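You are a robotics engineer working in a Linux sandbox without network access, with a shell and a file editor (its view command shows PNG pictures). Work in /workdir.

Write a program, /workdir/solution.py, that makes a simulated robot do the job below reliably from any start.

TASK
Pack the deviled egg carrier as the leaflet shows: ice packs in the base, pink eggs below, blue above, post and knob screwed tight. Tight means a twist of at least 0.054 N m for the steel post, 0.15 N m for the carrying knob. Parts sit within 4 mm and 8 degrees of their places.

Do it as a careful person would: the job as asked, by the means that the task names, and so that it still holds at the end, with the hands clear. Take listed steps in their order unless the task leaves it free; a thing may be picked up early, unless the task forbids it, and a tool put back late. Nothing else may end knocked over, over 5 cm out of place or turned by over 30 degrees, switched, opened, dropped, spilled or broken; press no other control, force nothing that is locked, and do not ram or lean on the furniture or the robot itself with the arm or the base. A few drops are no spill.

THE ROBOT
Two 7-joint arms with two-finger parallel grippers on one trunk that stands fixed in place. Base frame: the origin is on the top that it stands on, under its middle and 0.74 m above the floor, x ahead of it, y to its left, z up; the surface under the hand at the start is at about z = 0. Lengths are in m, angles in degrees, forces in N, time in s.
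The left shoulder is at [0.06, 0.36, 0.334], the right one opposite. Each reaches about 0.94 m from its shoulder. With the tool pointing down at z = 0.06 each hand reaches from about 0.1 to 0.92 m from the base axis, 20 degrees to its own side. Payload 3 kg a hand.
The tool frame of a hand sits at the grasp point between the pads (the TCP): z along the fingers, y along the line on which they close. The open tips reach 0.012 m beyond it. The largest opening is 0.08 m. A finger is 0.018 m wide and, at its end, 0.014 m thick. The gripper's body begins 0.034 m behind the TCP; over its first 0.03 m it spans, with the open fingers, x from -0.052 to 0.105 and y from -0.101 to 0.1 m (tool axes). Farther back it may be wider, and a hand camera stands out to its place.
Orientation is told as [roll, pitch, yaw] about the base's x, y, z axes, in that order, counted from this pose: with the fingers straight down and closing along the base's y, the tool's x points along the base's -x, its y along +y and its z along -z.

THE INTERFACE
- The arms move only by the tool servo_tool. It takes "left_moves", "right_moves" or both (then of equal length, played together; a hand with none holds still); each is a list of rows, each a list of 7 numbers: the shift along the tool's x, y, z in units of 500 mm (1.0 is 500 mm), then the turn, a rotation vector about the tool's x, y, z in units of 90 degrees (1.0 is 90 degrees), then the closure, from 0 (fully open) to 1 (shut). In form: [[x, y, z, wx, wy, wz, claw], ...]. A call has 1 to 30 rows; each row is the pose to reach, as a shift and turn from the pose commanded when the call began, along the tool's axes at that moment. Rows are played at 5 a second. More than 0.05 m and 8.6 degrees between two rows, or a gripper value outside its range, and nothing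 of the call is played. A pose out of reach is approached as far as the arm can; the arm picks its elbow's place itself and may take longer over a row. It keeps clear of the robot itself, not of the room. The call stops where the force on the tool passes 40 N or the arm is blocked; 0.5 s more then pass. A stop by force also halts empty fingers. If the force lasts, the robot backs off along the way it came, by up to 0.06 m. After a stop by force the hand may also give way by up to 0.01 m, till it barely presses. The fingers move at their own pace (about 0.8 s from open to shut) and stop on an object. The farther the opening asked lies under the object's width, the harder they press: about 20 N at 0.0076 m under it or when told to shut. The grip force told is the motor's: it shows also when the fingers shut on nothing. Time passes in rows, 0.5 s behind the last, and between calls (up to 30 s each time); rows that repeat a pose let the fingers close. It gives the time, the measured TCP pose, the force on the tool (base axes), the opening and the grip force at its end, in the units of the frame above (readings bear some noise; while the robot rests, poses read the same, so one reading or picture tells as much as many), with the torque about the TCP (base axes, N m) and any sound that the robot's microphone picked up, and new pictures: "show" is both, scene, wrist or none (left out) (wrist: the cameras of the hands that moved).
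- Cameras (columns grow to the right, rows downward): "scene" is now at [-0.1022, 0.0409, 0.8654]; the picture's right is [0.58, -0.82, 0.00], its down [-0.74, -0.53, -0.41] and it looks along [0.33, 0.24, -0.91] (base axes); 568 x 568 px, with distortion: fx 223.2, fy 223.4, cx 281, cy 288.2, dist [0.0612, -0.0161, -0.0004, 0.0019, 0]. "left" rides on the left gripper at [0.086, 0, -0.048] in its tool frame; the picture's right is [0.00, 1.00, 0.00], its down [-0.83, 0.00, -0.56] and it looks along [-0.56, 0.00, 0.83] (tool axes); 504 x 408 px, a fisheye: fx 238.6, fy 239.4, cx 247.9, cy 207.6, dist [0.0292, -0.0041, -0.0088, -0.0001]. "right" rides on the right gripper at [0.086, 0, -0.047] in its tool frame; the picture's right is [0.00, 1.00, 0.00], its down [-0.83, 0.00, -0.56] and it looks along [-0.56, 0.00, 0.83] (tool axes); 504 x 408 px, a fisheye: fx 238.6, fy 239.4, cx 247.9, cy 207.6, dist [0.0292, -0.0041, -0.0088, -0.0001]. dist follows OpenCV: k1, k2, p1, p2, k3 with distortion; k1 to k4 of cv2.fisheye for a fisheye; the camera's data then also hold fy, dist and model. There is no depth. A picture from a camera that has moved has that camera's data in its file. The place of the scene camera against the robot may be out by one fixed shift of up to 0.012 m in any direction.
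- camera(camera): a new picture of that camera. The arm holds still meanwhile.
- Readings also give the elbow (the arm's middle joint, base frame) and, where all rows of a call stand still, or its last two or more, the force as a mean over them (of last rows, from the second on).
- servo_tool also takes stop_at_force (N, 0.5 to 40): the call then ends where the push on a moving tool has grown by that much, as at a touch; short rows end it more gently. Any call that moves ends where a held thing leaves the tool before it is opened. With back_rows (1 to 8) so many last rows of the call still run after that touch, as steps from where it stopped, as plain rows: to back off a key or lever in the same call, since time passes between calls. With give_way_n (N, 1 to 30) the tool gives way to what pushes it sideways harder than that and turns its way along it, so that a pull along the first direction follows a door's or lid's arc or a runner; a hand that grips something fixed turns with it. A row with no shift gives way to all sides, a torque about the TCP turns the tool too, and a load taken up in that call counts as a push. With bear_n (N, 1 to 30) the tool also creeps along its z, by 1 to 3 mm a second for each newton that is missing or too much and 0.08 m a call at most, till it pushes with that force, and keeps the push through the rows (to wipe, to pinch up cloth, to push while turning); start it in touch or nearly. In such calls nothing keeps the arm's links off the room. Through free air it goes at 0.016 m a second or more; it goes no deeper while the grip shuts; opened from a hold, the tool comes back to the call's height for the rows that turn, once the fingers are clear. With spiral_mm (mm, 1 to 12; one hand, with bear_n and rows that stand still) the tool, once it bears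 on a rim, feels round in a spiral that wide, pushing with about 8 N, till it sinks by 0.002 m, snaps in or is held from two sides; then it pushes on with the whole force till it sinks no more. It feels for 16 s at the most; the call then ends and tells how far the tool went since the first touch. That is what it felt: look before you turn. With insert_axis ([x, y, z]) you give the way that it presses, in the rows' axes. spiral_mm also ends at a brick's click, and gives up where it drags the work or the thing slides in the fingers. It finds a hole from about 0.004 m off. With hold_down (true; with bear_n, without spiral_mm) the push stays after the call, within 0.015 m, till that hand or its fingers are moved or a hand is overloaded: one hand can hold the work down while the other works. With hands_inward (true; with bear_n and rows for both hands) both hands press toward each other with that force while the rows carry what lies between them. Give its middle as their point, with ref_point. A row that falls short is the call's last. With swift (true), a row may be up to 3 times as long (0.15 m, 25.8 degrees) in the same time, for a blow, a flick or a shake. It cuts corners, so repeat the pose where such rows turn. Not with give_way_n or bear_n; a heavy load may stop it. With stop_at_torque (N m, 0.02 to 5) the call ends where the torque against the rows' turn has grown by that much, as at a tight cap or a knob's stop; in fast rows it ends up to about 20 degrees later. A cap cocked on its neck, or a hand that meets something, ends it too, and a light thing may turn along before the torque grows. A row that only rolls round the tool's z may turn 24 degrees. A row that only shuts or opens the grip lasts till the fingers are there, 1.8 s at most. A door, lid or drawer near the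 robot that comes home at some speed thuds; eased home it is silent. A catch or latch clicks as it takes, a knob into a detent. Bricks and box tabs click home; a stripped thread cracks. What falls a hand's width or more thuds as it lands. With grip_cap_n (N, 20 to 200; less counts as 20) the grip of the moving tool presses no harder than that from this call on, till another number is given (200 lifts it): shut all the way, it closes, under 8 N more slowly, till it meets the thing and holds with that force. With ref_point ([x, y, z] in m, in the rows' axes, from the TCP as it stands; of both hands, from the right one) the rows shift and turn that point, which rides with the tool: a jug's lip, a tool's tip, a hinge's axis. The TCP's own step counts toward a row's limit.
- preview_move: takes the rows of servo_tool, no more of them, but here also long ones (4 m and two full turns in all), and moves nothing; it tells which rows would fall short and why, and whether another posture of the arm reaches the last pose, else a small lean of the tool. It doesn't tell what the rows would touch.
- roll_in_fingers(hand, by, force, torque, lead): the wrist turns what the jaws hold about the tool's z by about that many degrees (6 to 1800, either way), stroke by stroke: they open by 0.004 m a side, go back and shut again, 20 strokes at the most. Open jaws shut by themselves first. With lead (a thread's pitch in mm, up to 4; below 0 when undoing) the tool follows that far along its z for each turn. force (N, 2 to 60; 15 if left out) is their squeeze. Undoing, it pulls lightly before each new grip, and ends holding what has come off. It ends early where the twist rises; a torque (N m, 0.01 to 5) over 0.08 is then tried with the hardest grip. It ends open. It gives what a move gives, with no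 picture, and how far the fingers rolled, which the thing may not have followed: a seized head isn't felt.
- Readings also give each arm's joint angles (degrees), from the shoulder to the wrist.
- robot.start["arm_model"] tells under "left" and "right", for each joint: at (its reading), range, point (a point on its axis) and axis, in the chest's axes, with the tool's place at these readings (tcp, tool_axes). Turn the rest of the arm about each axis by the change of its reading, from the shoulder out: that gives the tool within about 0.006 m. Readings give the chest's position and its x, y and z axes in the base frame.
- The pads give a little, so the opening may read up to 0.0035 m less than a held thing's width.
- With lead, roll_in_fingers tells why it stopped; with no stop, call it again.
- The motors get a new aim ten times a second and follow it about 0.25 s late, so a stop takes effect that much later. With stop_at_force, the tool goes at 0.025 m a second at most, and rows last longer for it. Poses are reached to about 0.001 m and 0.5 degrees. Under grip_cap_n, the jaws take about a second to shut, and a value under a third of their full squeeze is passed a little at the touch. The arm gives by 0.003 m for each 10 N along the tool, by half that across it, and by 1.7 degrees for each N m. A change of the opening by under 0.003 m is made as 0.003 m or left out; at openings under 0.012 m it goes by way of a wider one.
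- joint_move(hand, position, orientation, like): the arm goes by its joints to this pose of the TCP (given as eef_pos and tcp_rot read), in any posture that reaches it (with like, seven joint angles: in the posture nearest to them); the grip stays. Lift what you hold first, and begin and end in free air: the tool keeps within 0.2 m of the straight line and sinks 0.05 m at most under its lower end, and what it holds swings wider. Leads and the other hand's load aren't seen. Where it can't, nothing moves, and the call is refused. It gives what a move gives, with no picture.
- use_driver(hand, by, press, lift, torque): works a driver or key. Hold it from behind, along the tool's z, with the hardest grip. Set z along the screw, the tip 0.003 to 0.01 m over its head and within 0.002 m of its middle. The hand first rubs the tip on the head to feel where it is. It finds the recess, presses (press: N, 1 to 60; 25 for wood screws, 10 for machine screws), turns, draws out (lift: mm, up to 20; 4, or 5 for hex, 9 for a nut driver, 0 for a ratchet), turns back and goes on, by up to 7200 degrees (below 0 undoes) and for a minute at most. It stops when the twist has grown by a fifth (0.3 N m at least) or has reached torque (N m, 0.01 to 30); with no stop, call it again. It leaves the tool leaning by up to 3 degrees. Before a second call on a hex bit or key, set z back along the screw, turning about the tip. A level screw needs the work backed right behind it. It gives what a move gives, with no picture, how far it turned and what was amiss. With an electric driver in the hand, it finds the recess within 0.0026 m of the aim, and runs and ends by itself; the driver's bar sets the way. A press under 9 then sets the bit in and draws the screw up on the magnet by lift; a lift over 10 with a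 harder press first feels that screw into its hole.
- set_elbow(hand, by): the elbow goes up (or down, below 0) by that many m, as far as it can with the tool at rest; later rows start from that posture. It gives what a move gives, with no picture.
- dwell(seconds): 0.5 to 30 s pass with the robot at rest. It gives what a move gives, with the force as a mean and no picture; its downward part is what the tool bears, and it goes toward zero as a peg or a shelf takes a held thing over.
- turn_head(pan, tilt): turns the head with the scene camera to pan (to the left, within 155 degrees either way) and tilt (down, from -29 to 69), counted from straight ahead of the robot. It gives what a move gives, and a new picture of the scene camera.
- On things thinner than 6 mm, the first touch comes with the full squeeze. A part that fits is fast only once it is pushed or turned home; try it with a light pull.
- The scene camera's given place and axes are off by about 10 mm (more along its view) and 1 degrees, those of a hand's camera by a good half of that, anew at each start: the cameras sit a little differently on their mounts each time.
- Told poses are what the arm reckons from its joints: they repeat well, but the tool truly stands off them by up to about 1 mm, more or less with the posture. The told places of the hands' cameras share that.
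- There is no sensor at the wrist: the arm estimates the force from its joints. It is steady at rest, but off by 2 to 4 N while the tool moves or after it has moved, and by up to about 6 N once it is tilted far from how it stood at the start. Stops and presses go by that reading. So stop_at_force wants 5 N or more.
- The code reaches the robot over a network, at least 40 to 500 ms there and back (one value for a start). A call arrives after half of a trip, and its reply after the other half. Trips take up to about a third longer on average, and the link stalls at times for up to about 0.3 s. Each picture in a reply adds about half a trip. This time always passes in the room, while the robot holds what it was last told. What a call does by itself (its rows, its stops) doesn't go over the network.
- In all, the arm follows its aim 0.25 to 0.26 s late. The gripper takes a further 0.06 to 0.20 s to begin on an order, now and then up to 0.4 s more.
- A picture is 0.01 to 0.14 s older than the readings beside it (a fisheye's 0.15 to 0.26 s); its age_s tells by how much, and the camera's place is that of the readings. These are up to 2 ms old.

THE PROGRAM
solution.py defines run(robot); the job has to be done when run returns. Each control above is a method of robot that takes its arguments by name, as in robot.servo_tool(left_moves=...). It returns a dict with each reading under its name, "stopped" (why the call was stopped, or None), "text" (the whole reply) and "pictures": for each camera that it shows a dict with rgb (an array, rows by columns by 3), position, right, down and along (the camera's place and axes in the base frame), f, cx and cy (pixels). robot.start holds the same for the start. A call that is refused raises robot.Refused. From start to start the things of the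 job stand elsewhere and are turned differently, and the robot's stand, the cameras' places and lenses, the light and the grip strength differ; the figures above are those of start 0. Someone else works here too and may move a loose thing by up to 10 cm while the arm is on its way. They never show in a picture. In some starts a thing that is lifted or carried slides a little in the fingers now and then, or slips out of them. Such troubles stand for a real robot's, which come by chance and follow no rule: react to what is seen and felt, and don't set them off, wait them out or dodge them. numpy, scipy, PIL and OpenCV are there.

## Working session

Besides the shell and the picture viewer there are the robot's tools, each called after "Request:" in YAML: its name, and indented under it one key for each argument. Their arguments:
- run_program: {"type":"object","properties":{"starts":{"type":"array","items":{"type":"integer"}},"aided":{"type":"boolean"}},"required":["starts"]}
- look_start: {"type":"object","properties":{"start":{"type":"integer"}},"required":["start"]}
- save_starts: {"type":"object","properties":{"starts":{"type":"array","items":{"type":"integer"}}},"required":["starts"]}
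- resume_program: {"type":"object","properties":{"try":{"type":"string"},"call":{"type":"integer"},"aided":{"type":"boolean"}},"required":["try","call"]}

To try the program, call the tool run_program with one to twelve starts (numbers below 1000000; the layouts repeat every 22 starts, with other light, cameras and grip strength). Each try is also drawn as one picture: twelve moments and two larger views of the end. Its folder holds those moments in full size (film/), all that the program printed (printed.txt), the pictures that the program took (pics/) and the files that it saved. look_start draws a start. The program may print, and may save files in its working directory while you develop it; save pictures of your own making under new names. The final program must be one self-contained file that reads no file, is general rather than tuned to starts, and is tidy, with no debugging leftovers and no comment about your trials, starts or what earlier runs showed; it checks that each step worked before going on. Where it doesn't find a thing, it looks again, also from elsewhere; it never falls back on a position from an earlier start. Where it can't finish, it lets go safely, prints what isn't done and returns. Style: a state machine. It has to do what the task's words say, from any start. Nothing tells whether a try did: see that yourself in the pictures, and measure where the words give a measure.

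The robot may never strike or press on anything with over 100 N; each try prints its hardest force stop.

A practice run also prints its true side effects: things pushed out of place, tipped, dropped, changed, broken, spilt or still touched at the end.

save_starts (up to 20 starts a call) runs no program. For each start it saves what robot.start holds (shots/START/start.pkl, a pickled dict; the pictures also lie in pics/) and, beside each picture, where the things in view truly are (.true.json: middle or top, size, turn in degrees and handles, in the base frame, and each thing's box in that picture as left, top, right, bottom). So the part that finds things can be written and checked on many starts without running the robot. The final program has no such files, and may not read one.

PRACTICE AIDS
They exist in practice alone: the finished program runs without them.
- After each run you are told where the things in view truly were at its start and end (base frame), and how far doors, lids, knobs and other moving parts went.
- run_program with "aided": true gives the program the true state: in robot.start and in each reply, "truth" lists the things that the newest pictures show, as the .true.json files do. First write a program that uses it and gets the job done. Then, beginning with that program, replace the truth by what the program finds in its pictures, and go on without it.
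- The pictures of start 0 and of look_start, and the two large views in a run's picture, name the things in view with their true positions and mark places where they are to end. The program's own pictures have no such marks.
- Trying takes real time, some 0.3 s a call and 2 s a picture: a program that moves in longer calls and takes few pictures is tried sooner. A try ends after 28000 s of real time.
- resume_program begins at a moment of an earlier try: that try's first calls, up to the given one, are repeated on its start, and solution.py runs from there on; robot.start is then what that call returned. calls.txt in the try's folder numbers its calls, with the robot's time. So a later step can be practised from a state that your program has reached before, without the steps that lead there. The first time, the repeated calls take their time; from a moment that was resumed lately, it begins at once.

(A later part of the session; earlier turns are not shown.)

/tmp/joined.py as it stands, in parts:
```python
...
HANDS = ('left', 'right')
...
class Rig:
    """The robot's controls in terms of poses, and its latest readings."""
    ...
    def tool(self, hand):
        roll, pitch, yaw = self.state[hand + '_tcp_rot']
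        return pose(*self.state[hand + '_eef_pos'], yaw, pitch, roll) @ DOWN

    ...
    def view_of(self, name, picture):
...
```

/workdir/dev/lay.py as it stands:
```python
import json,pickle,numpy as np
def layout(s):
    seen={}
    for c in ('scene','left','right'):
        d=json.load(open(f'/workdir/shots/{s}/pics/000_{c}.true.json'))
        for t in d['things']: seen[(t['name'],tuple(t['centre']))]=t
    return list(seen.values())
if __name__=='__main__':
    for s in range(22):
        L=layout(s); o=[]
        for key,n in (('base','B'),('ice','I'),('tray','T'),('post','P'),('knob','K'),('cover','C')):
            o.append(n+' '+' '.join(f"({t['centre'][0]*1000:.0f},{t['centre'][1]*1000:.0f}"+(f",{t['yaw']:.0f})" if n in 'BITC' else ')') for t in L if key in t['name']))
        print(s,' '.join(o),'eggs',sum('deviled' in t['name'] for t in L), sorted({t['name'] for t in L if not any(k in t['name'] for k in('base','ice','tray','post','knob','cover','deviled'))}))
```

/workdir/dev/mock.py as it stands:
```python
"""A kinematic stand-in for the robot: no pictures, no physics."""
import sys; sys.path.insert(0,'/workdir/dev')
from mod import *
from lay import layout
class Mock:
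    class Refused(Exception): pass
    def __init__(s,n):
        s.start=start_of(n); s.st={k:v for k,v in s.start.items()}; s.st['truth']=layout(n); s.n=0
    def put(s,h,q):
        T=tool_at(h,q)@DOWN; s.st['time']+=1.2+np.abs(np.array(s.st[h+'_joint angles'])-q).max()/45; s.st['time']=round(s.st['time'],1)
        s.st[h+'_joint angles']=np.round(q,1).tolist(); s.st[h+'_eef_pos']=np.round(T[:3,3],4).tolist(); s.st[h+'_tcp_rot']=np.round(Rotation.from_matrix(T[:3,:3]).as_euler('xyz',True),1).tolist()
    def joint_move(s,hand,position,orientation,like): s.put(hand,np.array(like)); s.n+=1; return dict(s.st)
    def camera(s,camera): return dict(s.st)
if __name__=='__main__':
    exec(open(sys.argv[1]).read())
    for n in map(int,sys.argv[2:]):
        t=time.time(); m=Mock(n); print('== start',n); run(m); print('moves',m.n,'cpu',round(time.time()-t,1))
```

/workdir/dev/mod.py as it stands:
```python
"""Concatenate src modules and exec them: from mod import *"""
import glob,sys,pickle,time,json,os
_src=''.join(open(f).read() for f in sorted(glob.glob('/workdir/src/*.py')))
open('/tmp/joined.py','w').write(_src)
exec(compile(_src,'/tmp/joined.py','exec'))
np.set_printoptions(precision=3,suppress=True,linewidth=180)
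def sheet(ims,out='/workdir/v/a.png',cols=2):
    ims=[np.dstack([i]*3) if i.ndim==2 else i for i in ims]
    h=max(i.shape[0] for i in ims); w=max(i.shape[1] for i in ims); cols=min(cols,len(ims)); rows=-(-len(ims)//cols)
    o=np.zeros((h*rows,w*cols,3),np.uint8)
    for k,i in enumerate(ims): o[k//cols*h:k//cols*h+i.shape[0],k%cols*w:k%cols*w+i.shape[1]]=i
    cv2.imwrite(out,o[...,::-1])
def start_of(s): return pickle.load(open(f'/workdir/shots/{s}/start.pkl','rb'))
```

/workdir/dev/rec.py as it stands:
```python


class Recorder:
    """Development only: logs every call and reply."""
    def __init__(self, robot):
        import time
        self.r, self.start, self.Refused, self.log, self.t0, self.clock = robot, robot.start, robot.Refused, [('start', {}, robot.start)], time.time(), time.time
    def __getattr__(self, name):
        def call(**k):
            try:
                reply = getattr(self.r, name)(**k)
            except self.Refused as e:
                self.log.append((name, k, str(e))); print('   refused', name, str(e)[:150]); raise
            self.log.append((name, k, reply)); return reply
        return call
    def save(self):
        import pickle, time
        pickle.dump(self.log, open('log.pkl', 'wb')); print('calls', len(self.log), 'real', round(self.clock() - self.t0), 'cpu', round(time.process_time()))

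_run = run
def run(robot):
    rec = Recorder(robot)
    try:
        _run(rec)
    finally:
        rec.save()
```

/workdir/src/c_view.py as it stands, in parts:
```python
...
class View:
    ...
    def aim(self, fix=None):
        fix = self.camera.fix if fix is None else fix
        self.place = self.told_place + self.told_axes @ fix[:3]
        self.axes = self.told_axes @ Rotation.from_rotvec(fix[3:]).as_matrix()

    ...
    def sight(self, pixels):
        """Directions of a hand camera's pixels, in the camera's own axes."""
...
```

Request:
run_program:
  starts: [0,7,17]
  aided: true

```text
start 0: the program ran to its end; ended at 60 s after 46 calls; force stops 0; side effects: none; picture: runs/024_start0/film.png
truly, at the start (base frame, m): carrier base middle [0.301, 0.43, 0.017], turned -89.0 degrees; ice pack middle [0.414, 0.416, 0.01], turned -83.0 degrees; ice pack middle [0.47, 0.419, 0.01], turned -90.0 degrees; egg tray middle [0.183, 0.202, 0.021], turned -4.0 degrees; pink deviled egg middle [0.382, 0.609, 0.026], turned 149.0 degrees; pink deviled egg middle [0.311, 0.766, 0.016], turned -42.0 degrees; pink deviled egg middle [0.298, 0.646, 0.026], turned 96.0 degrees; egg tray middle [0.424, 0.264, 0.021], turned -88.0 degrees; blue deviled egg middle [0.27, 0.562, 0.026], turned 85.0 degrees; blue deviled egg middle [0.144, 0.465, 0.016], turned -64.0 degrees; blue deviled egg middle [0.168, 0.662, 0.016], turned -176.0 degrees; blue deviled egg middle [0.42, 0.535, 0.016], turned 173.0 degrees; clear cover middle [0.545, 0.069, 0.054], turned 107.0 degrees; steel post middle [0.238, 0.073, 0.066], turned -78.0 degrees; carrying knob middle [0.389, 0.041, 0.017], turned 161.0 degrees; blue dye cup middle [0.472, -0.143, 0.038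], turned -90.0 degrees
truly, at the end (base frame, m): carrier base middle [0.301, 0.43, 0.017], turned -89.0 degrees; ice pack middle [0.414, 0.416, 0.01], turned -83.0 degrees; ice pack middle [0.47, 0.419, 0.01], turned -90.0 degrees; egg tray middle [0.183, 0.202, 0.021], turned -4.0 degrees; pink deviled egg middle [0.382, 0.609, 0.026], turned 149.0 degrees; pink deviled egg middle [0.311, 0.766, 0.016], turned -42.0 degrees; pink deviled egg middle [0.298, 0.646, 0.026], turned 96.0 degrees; egg tray middle [0.424, 0.264, 0.021], turned -88.0 degrees; blue deviled egg middle [0.27, 0.562, 0.026], turned 85.0 degrees; blue deviled egg middle [0.168, 0.662, 0.016], turned -176.0 degrees; blue deviled egg middle [0.42, 0.535, 0.016], turned 173.0 degrees; clear cover middle [0.545, 0.069, 0.054], turned 107.0 degrees; steel post middle [0.238, 0.073, 0.066], turned -78.0 degrees; carrying knob middle [0.389, 0.041, 0.017], turned 161.0 degrees; blue dye cup middle [0.472, -0.143, 0.038], turned -90.0 degrees; red dye cup middle [0.362, -0.143, 0.038], turned -90.0 degrees
left 7.3 [0.1866, 0.6458, 0.3132] [-0.2, 20.0, 66.2] [-64.2, -27.9, -1.8, 146.9, -0.5, 81.0, 0.7]
left 10.0 [0.3782, 0.6988, 0.2712] [0.3, 15.1, -28.5] [-32.5, -7.2, -9.5, 135.7, -18.5, 57.6, -59.7]
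left 13.1 [0.4028, 0.4821, 0.3095] [-0.1, 15.1, -135.4] [-16.2, -39.2, -1.2, 162.3, -11.1, 44.1, -145.5]
left 16.9 [0.1921, 0.1788, 0.2946] [0.1, 30.0, -108.7] [71.9, -44.3, -1.5, 162.2, -19.0, 86.8, -32.5]
left 20.2 [0.3877, 0.1657, 0.272] [0.1, 15.0, 46.3] [29.9, -22.0, -4.8, 150.6, 14.8, 57.0, 63.1]
left 22.8 [0.3852, 0.4173, 0.2497] [-0.2, 0.0, 10.0] [-9.9, -33.0, -0.1, 163.6, 0.1, 49.4, -0.2]
  base 24.6 [-13.5, -8.6, -3.0, 169.4, -0.7, 34.1, 0.4]
  ice 26.3 [-8.9, 8.3, 0.7, 153.2, 0.1, 18.7, -0.2]
  tray 28.1 [2.9, -0.5, 11.9, 160.5, -0.2, 20.1, 0.5]
  blue dev 30.0 [-24.8, 4.6, -1.2, 156.2, 0.7, 19.1, -0.7]
  pink dev 31.4 [-30.2, 3.5, -7.3, 155.0, 1.5, 21.5, -1.2]
right 36.9 [0.2246, -0.2192, 0.3136] [-0.2, 31.9, 40.6] [40.2, -37.9, 0.4, 154.5, 0.0, 95.3, -0.2]
right 39.5 [0.42, -0.2876, 0.272] [0.0, 15.0, 88.6] [13.4, -24.7, 3.7, 153.0, -15.1, 57.3, -63.1]
right 42.5 [0.4191, -0.0546, 0.3094] [-0.2, 15.1, -165.8] [42.2, -17.5, -0.4, 145.2, -11.0, 39.3, -144.7]
right 46.0 [0.187, 0.1147, 0.3445] [0.0, 30.0, 133.0] [39.2, 1.8, 45.1, 114.3, -23.3, 85.8, -42.3]
right 49.7 [0.3746, 0.1141, 0.2712] [0.0, 15.1, -18.3] [42.3, 10.0, 10.6, 114.7, 14.2, 61.2, 63.7]
right 52.3 [0.4028, -0.1345, 0.2501] [0.1, 0.0, 33.3] [32.4, -17.0, 0.9, 150.3, 0.5, 46.8, -0.4]
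  post 54.5 [59.8, 1.3, 7.9, 142.9, -0.6, 36.0, 0.4]
  knob 57.0 [49.7, 18.1, 0.9, 133.8, -0.2, 28.0, 0.0]
  cover 59.9 [43.3, 27.3, -2.0, 104.4, 1.0, 48.3, -0.8]
calls 47 real 97 cpu 2

start 7: the program ran to its end; ended at 70 s after 45 calls; force stops 0; side effects: none; picture: runs/024_start7/film.png
truly, at the start (base frame, m): carrier base middle [0.297, 0.145, 0.017], turned -90.0 degrees; ice pack middle [0.136, 0.121, 0.01], turned 32.0 degrees; ice pack middle [0.475, 0.148, 0.01], turned -88.0 degrees; egg tray middle [0.27, -0.036, 0.021], turned -86.0 degrees; pink deviled egg middle [0.411, 0.097, 0.016], turned 150.0 degrees; pink deviled egg middle [0.418, 0.242, 0.019], turned 6.0 degrees; pink deviled egg middle [0.311, 0.497, 0.016], turned -133.0 degrees; pink deviled egg middle [0.423, 0.519, 0.016], turned -119.0 degrees; egg tray middle [0.434, -0.041, 0.021], turned -83.0 degrees; blue deviled egg middle [0.153, 0.248, 0.016], turned 28.0 degrees; blue deviled egg middle [0.293, 0.307, 0.026], turned -98.0 degrees; blue deviled egg middle [0.414, 0.383, 0.026], turned 115.0 degrees; blue deviled egg middle [0.235, 0.401, 0.026], turned -61.0 degrees; clear cover middle [0.403, -0.255, 0.054], turned -176.0 degrees; steel post middle [0.263, -0.17, 0.066], turned -89.0 degrees; carrying knob middle [0.154, -0.162, 0.017], turned 121.0 degrees
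truly, at the end (base frame, m): carrier base middle [0.297, 0.145, 0.017], turned -90.0 degrees; ice pack middle [0.136, 0.121, 0.01], turned 32.0 degrees; ice pack middle [0.475, 0.148, 0.01], turned -88.0 degrees; egg tray middle [0.27, -0.036, 0.021], turned -86.0 degrees; pink deviled egg middle [0.411, 0.097, 0.016], turned 150.0 degrees; pink deviled egg middle [0.418, 0.242, 0.019], turned 6.0 degrees; pink deviled egg middle [0.311, 0.497, 0.016], turned -133.0 degrees; pink deviled egg middle [0.423, 0.519, 0.016], turned -119.0 degrees; egg tray middle [0.434, -0.041, 0.021], turned -83.0 degrees; blue deviled egg middle [0.153, 0.248, 0.016], turned 28.0 degrees; blue deviled egg middle [0.293, 0.307, 0.026], turned -98.0 degrees; blue deviled egg middle [0.414, 0.383, 0.026], turned 115.0 degrees; blue deviled egg middle [0.235, 0.401, 0.026], turned -61.0 degrees; clear cover middle [0.403, -0.255, 0.054], turned -176.0 degrees; steel post middle [0.263, -0.17, 0.066], turned -89.0 degrees; carrying knob middle [0.154, -0.162, 0.017], turned 121.0 degrees
left 6.3 [0.2325, 0.3848, 0.3138] [0.2, 31.7, 8.2] [-8.0, -47.7, -0.1, 160.3, -0.1, 99.0, 0.1]
left 9.2 [0.4023, 0.4236, 0.2717] [0.1, 14.9, -67.0] [-6.3, -28.5, 1.9, 156.1, -15.7, 58.1, -62.6]
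left 12.6 [0.4173, 0.3068, 0.309] [0.0, 15.1, -163.1] [8.6, -39.9, 2.2, 162.8, -8.0, 43.8, -147.5]
left 16.1 [0.1933, 0.1778, 0.2946] [0.2, 30.2, -108.5] [35.5, -52.0, 33.3, 162.9, 1.1, 82.4, -55.6]
left 20.3 [0.3861, 0.1663, 0.2716] [-0.1, 15.0, 46.0] [28.6, -22.3, -3.4, 151.0, 15.5, 57.0, 62.3]
left 23.1 [0.3856, 0.3094, 0.2497] [0.1, -0.1, -9.1] [9.0, -33.2, 0.0, 163.8, -0.2, 49.4, -0.1]
  blue dev 25.5 [-1.7, -3.1, -2.0, 164.4, 0.2, 18.7, -0.4]
  pink dev 27.6 [9.6, -1.5, 8.9, 160.6, 0.1, 20.8, -0.1]
right 34.0 [0.2246, -0.2181, 0.3139] [-0.1, 31.9, 40.3] [39.8, -37.8, 0.8, 154.4, 0.4, 95.3, -0.1]
right 37.7 [0.4183, -0.2874, 0.2718] [-0.2, 14.8, 88.3] [13.5, -25.1, 3.7, 153.3, -15.0, 57.3, -62.7]
right 41.0 [0.4196, -0.0554, 0.3097] [0.0, 15.0, -166.0] [42.4, -17.4, -0.6, 145.0, -11.2, 39.6, -144.4]
right 44.8 [0.186, 0.1134, 0.3446] [-0.1, 30.0, 132.8] [43.0, 1.4, 41.3, 114.7, -23.0, 85.6, -42.3]
right 48.8 [0.3745, 0.1155, 0.2718] [-0.1, 14.9, -18.2] [43.8, 10.1, 9.2, 114.4, 14.2, 61.4, 63.7]
right 51.8 [0.4024, -0.1334, 0.2504] [0.0, -0.3, 33.3] [33.7, -17.2, -0.1, 150.5, -0.1, 46.4, 0.3]
  base 54.3 [63.9, 22.6, 0.9, 125.8, -0.9, 31.4, 0.8]
  ice 56.3 [49.9, 37.1, 0.9, 102.7, -0.6, 40.0, 0.3]
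  tray 58.9 [39.8, 13.5, 0.6, 139.4, -0.5, 26.9, 0.2]
  post 61.3 [43.8, -19.6, -0.8, 163.4, -0.3, 51.2, 0.2]
  knob 65.1 [64.1, -3.0, 13.3, 164.8, -18.1, 46.6, -11.8]
  cover 69.5 [16.7, -15.9, 0.3, 163.0, 0.2, 33.0, -0.1]
calls 46 real 107 cpu 2

start 17: the program ran to its end; ended at 55 s after 42 calls; force stops 0; side effects: none; picture: runs/024_start17/film.png
truly, at the start (base frame, m): carrier base middle [0.25, 0.096, 0.017], turned -89.0 degrees; ice pack middle [0.356, 0.095, 0.01], turned -96.0 degrees; ice pack middle [0.427, 0.086, 0.01], turned -90.0 degrees; egg tray middle [0.217, -0.075, 0.021], turned -88.0 degrees; pink deviled egg middle [0.297, 0.223, 0.026], turned 26.0 degrees; pink deviled egg middle [0.396, 0.214, 0.026], turned -42.0 degrees; pink deviled egg middle [0.059, 0.216, 0.016], turned -176.0 degrees; pink deviled egg middle [0.348, 0.428, 0.016], turned -1.0 degrees; egg tray middle [0.38, -0.072, 0.021], turned -93.0 degrees; blue deviled egg middle [0.121, 0.051, 0.016], turned -3.0 degrees; blue deviled egg middle [0.399, 0.361, 0.018], turned 7.0 degrees; blue deviled egg middle [0.118, 0.13, 0.016], turned -68.0 degrees; blue deviled egg middle [0.488, 0.335, 0.016], turned -93.0 degrees; clear cover middle [0.391, -0.3, 0.054], turned -145.0 degrees; steel post middle [0.236, -0.246, 0.066], turned -59.0 degrees; carrying knob middle [0.102, -0.136, 0.017], turned -135.0 degrees
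truly, at the end (base frame, m): carrier base middle [0.25, 0.096, 0.017], turned -89.0 degrees; ice pack middle [0.356, 0.095, 0.01], turned -96.0 degrees; ice pack middle [0.427, 0.086, 0.01], turned -90.0 degrees; egg tray middle [0.217, -0.075, 0.021], turned -88.0 degrees; pink deviled egg middle [0.297, 0.223, 0.026], turned 26.0 degrees; pink deviled egg middle [0.396, 0.214, 0.026], turned -42.0 degrees; pink deviled egg middle [0.059, 0.216, 0.016], turned -176.0 degrees; pink deviled egg middle [0.348, 0.428, 0.016], turned -1.0 degrees; egg tray middle [0.38, -0.072, 0.021], turned -93.0 degrees; blue deviled egg middle [0.121, 0.051, 0.016], turned -3.0 degrees; blue deviled egg middle [0.399, 0.361, 0.018], turned 7.0 degrees; blue deviled egg middle [0.118, 0.13, 0.016], turned -68.0 degrees; blue deviled egg middle [0.488, 0.335, 0.016], turned -93.0 degrees; clear cover middle [0.391, -0.3, 0.054], turned -145.0 degrees; steel post middle [0.236, -0.246, 0.066], turned -59.0 degrees; carrying knob middle [0.102, -0.136, 0.017], turned -135.0 degrees
left 5.5 [0.2315, 0.3256, 0.3134] [0.1, 31.8, -11.1] [6.4, -47.5, 4.5, 160.2, 1.8, 99.0, -2.9]
left 8.0 [0.4069, 0.3775, 0.2719] [-0.1, 14.9, -74.6] [0.9, -28.6, 2.4, 156.2, -15.3, 58.2, -62.9]
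left 11.1 [0.4188, 0.2797, 0.3097] [-0.1, 14.8, -167.4] [7.6, -38.6, 7.6, 161.7, -2.9, 43.4, -151.5]
left 13.9 [0.1925, 0.1784, 0.2947] [0.0, 29.8, -108.8] [11.7, -73.1, 54.9, 161.8, 22.4, 88.6, -80.3]
left 19.0 [0.3879, 0.1656, 0.2712] [0.1, 15.1, 46.1] [-6.0, -24.9, 30.2, 149.4, 29.7, 62.3, 50.9]
left 21.3 [0.386, 0.2901, 0.25] [-0.1, 0.1, -11.9] [6.8, -32.4, 5.7, 163.0, 4.2, 49.4, -3.1]
  blue dev 23.0 [-1.7, -6.2, 1.8, 167.2, 1.3, 19.0, -1.0]
  pink dev 24.7 [10.6, -1.5, 13.2, 162.3, 0.9, 19.2, -0.3]
right 30.4 [0.2242, -0.219, 0.3136] [0.0, 32.3, 40.8] [40.2, -37.6, 0.4, 154.3, 0.1, 95.5, -0.4]
right 32.8 [0.4191, -0.288, 0.2718] [0.3, 14.9, 88.3] [13.5, -24.7, 3.6, 152.9, -14.9, 57.7, -62.9]
right 35.9 [0.4189, -0.0551, 0.31] [-0.1, 15.1, -166.0] [42.3, -17.5, -0.4, 145.1, -11.1, 39.4, -144.3]
right 39.2 [0.1871, 0.1145, 0.345] [0.0, 29.9, 132.9] [41.8, 1.6, 42.4, 114.4, -23.1, 85.7, -42.3]
right 42.7 [0.3745, 0.1143, 0.2716] [-0.1, 14.8, -18.3] [44.4, 10.0, 8.5, 114.6, 14.3, 61.3, 63.7]
right 45.2 [0.4028, -0.1348, 0.2506] [0.1, -0.3, 33.6] [34.3, -17.3, -1.0, 150.5, -0.3, 46.5, -0.1]
  base 47.3 [65.3, 15.1, 2.0, 138.6, -1.0, 26.5, 0.9]
  ice 49.0 [51.2, 26.8, -0.7, 121.3, 0.5, 31.8, -0.2]
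  tray 50.8 [41.8, 6.2, 0.1, 150.8, -0.2, 23.1, 0.1]
  post 52.8 [32.7, -16.8, 0.2, 162.2, 0.0, 64.3, 0.1]
NONE right
  cover 54.7 [10.5, -20.1, -0.3, 166.9, 0.1, 33.2, -0.3]
calls 43 real 91 cpu 1
```

```bash
cd /workdir && cat > dev/data.py <<'E'
import sys; sys.path.insert(0,'/workdir/dev')
from mod import *
class Fake:
    Refused=Exception
    def __init__(s,start): s.start=start
def load(run):
    """rig, list of (hand, view, truth) for every camera call, merged truth"""
    log=pickle.load(open(f'/workdir/runs/{run}/log.pkl','rb')); rig=Rig(Fake(log[0][2])); out=[]; T={}
    first=[rig.view_of(h,log[0][2]['pictures'][h]) for h in HANDS]
    for name,k,r in log:
        if isinstance(r,str): continue
        rig.state.update(r)
        if name=='camera':
            v=rig.view_of(k['camera'],r['pictures'][k['camera']]); v.hand=k['camera']; v.truth=r.get('truth'); v.tool=rig.tool(v.hand) if v.hand in HANDS else None; v.t=rig.state['time']; out.append(v)
            for t in r.get('truth') or []: T[(t['name'],tuple(np.round(t['centre'],2)))]=t
    return rig,first,out,list(T.values())
E
python3 - <<'E'
import sys; sys.path.insert(0,'/workdir/dev')
from data import *
rig,first,V,T=load('024_start7')
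S=[v for v in V if v.tool[2,3]>.24]
sheet([np.where(v.clear[...,None]>0,v.rgb,v.rgb//3+np.uint8((0,0,60))) for v in S],cols=4)
print(T[0])
E
```

```text
{'name': 'carrier base', 'centre': [0.297, 0.145, 0.017], 'size': [0.15, 0.134, 0.034], 'yaw': -90.0, 'tilt': 0, 'foot_top_z': [0.0, 0.034]}
```

View /workdir/v/a.png

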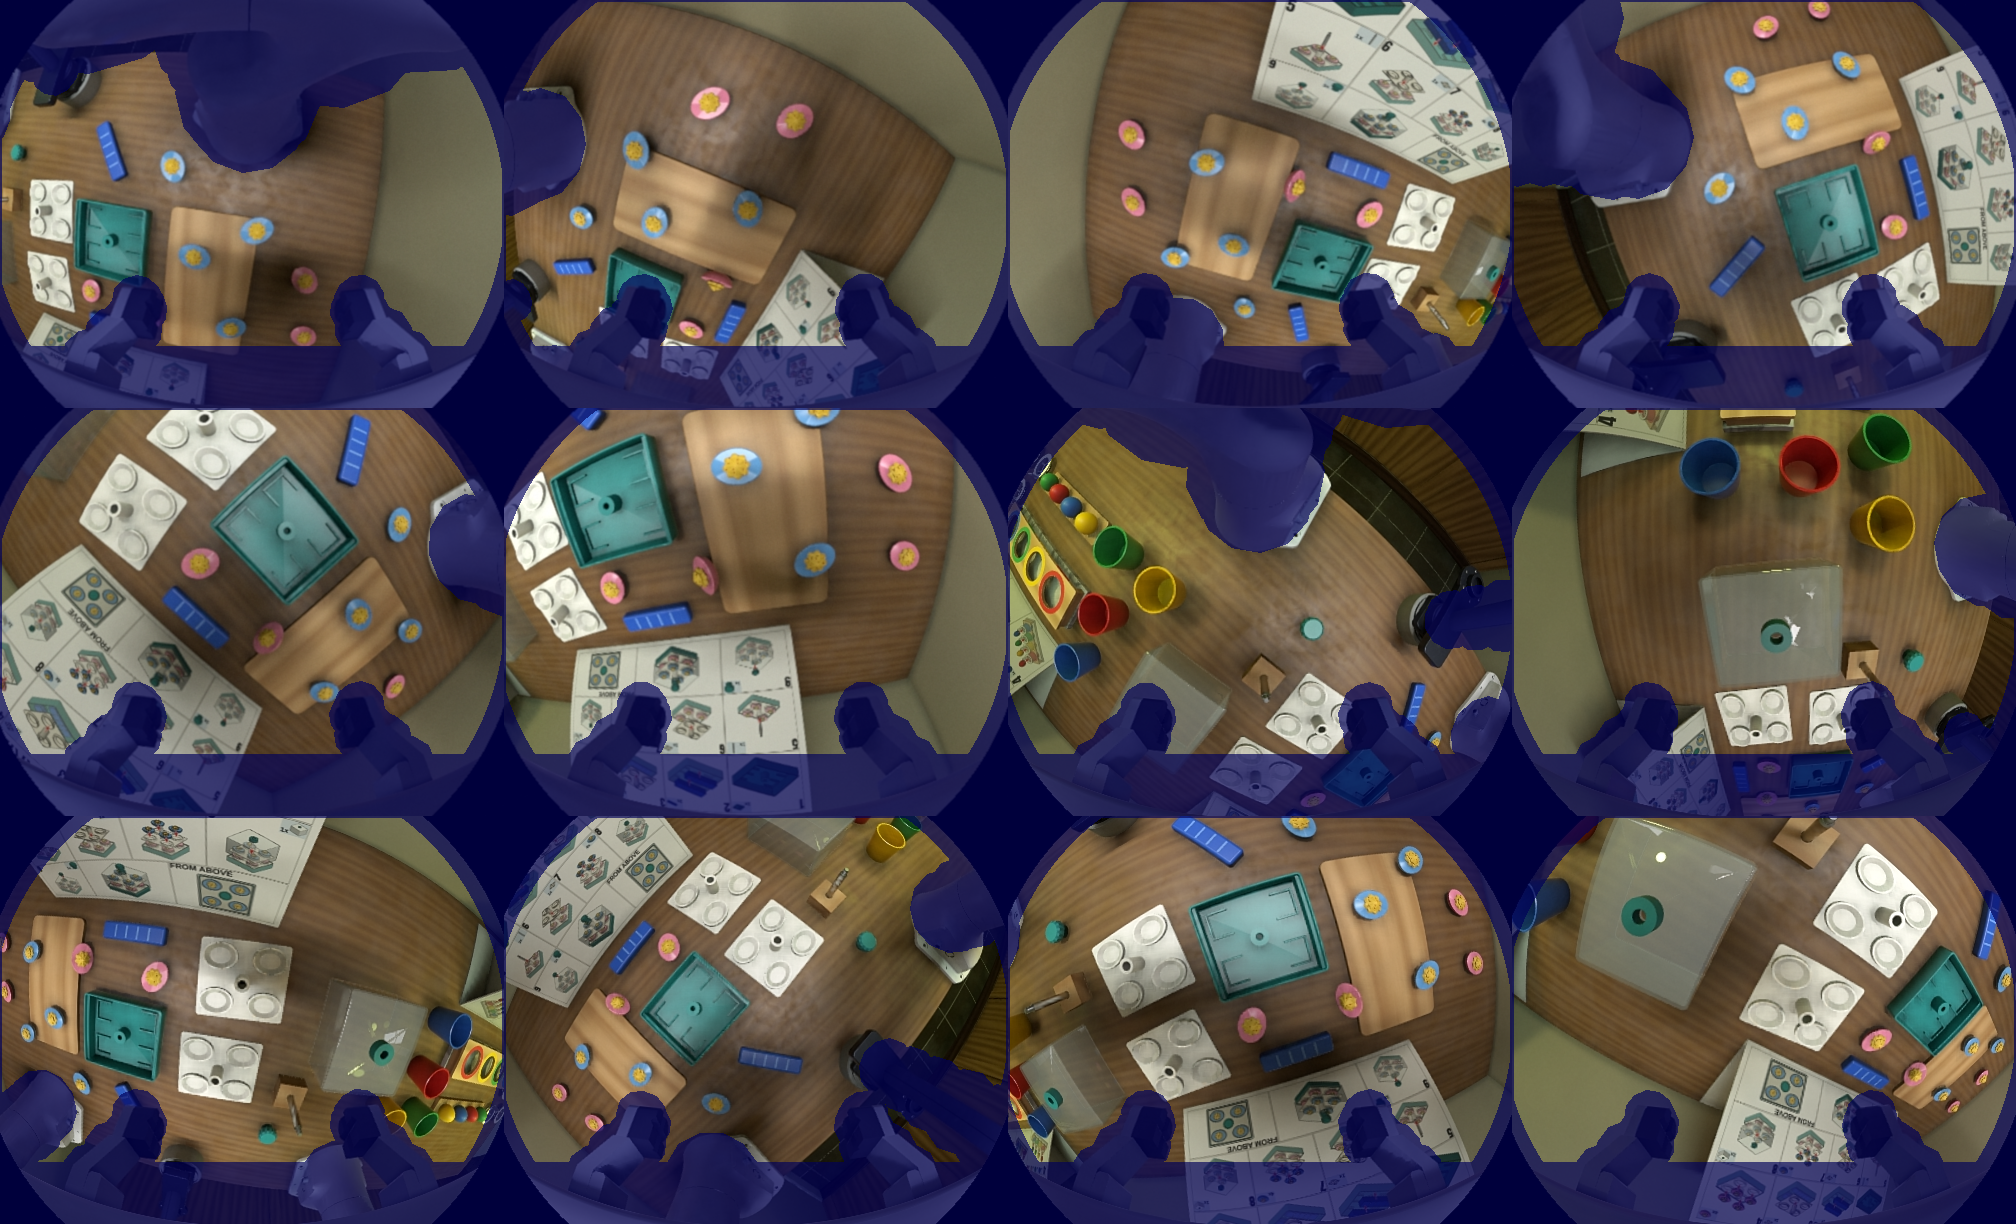

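```bash
cd /workdir && cat >> src/c_view.py <<'E'


def calibrate(views):
    """Finds how the hand cameras truly sit: so that the sight lines to details seen in two pictures meet."""
    cameras = list({view.camera: None for view in views})
    sift = cv2.SIFT_create(nfeatures=1200, contrastThreshold=.012, enable_precise_upscale=True)
    details = []
    for view in views:
        grey = cv2.normalize(view.tint[..., 2].clip(2.5, None), None, 0, 255, cv2.NORM_MINMAX, cv2.CV_8U)
        points, codes = sift.detectAndCompute(grey, cv2.erode(view.clear, np.ones((7, 7))))
        details.append((view.sight(cv2.KeyPoint_convert(points)), codes, np.array([point.size for point in points])))
    pairs = []
    for a, b in itertools.combinations(range(len(views)), 2):
        for best, second in cv2.BFMatcher().knnMatch(details[a][1], details[b][1], k=2):
            if best.distance < .75 * second.distance and details[a][2][best.queryIdx] < 9:
                pairs.append((a, b, *details[a][0][best.queryIdx], *details[b][0][best.trainIdx]))
    pairs = np.array(pairs).reshape(-1, 8)

    def misses(fixes):
        for view in views:
            view.aim(fixes.reshape(-1, 6)[cameras.index(view.camera)])
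        places, axes = np.array([view.place for view in views]), np.array([view.axes for view in views])
        a, b = pairs[:, :2].T.astype(int)
        first, second = np.einsum('nij,nj->ni', axes[a], pairs[:, 2:5]), np.einsum('nij,nj->ni', axes[b], pairs[:, 5:])
        span = places[b] - places[a]
        scale = np.sqrt((np.cross(first, span) ** 2 + np.cross(second, span) ** 2).sum(1) + 1e-12)
        return np.append((np.cross(first, second) * span).sum(1) / scale * views[0].focal[0], fixes * 10)

    fixes = np.concatenate([camera.fix for camera in cameras])
    for tolerance in (4, 2, 1, .5, .3):
        fixes = least_squares(misses, fixes, loss='cauchy', f_scale=tolerance, x_scale=.01).x
    agreed = int((np.abs(misses(fixes)[:len(pairs)]) < .6).sum())
    for camera, fix in zip(cameras, fixes.reshape(-1, 6)):
        camera.fix = fix
    return agreed
E
cat > dev/t_cal.py <<'E'
import sys; sys.path.insert(0,'/workdir/dev')
from data import *
for run in sys.argv[1:]:
    rig,first,V,T=load(run); S=[v for v in V if v.tool[2,3]>.24]
    for name,U in(('survey',S),('all',V),('left',[v for v in V if v.hand=='left']),('right',[v for v in V if v.hand=='right'])):
        for c in rig.cameras.values(): c.fix=np.zeros(6)
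        t=time.time(); n=calibrate(U)
        # error of the point 0.154 ahead of the camera
        print(run,name,len(U),n,round(time.time()-t,1),*[np.r_[(f:=rig.cameras[h].fix)[:3]*1000,np.degrees(f[3:]),(f[:3]+np.cross(f[3:],(0,0,.154)))[:2]*1000].round(2) for h in HANDS])
E
python3 dev/t_cal.py 024_start0 024_start7 024_start17
```

```text
024_start0 survey 12 898 1.6 [ 4.7  -0.12 13.86 -0.14  0.84  0.32  6.96  0.27] [-3.33 -5.13 -0.95 -0.04  0.12 -0.69 -3.01 -5.02]
024_start0 all 20 1187 2.5 [ 4.76 -0.82 13.54 -0.25  0.84  0.34  7.03 -0.16] [-3.44 -5.21 -0.98 -0.06  0.12 -0.67 -3.12 -5.04]
024_start0 left 11 507 0.9 [ 4.77 -0.8  13.22 -0.27  0.84  0.37  7.03 -0.09] [0. 0. 0. 0. 0. 0. 0. 0.]
024_start0 right 9 239 0.7 [0. 0. 0. 0. 0. 0. 0. 0.] [-4.48 -6.5  -0.56 -0.19  0.25 -0.84 -3.81 -5.97]
024_start7 survey 12 1533 1.4 [ 0.01 -3.39  0.08 -0.59  0.14 -0.33  0.38 -1.81] [-1.51 -0.68 -0.45  0.64  0.16 -0.13 -1.07 -2.39]
024_start7 all 20 2246 2.1 [-0.49 -3.37  0.33 -0.59  0.19 -0.34  0.02 -1.79] [-1.77 -1.21 -0.41  0.58  0.2  -0.17 -1.23 -2.77]
024_start7 left 8 535 0.5 [-0.55 -2.84 -0.57 -0.57  0.22 -0.46  0.04 -1.31] [0. 0. 0. 0. 0. 0. 0. 0.]
024_start7 right 12 617 0.9 [0. 0. 0. 0. 0. 0. 0. 0.] [-1.99 -1.87  0.48  0.53  0.22 -0.21 -1.39 -3.3 ]
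024_start17 survey 12 1330 1.2 [-1.36  5.63 -4.46  0.12  0.06 -0.56 -1.2   5.3 ] [ 5.52  0.78  2.47 -0.06  0.11 -0.02  5.81  0.95]
024_start17 all 19 1976 2.4 [-1.83  5.51 -4.89  0.07  0.12 -0.58 -1.52  5.32] [ 5.31  0.66  1.55 -0.11  0.13 -0.01  5.67  0.96]
024_start17 left 8 403 0.7 [-1.69  5.59 -4.78  0.1   0.1  -0.55 -1.44  5.32] [0. 0. 0. 0. 0. 0. 0. 0.]
024_start17 right 11 550 0.8 [0. 0. 0. 0. 0. 0. 0. 0.] [ 5.13  0.35  1.74 -0.14  0.14 -0.01  5.49  0.73]
```

```bash
cd /workdir && sed -i "s/; print(hand, rig.state\['time'\].*$//; s/; print(' ', key.*$//" dev/s1.py && cat src/*.py dev/s1.py dev/rec.py > solution.py && python3 dev/mock.py dev/s1.py 1 2 3 5 8 9 12 13 15 19 | tr '\n' ' '
```

```text
== start 1 NONE left moves 23 cpu 0.6 == start 2 moves 26 cpu 0.6 == start 3 moves 25 cpu 0.8 == start 5 NONE left moves 21 cpu 0.5 == start 8 NONE left moves 24 cpu 0.6 == start 9 moves 22 cpu 0.6 == start 12 moves 25 cpu 0.6 == start 13 NONE right moves 22 cpu 0.6 == start 15 moves 26 cpu 0.6 == start 19 moves 28 cpu 0.7 
```

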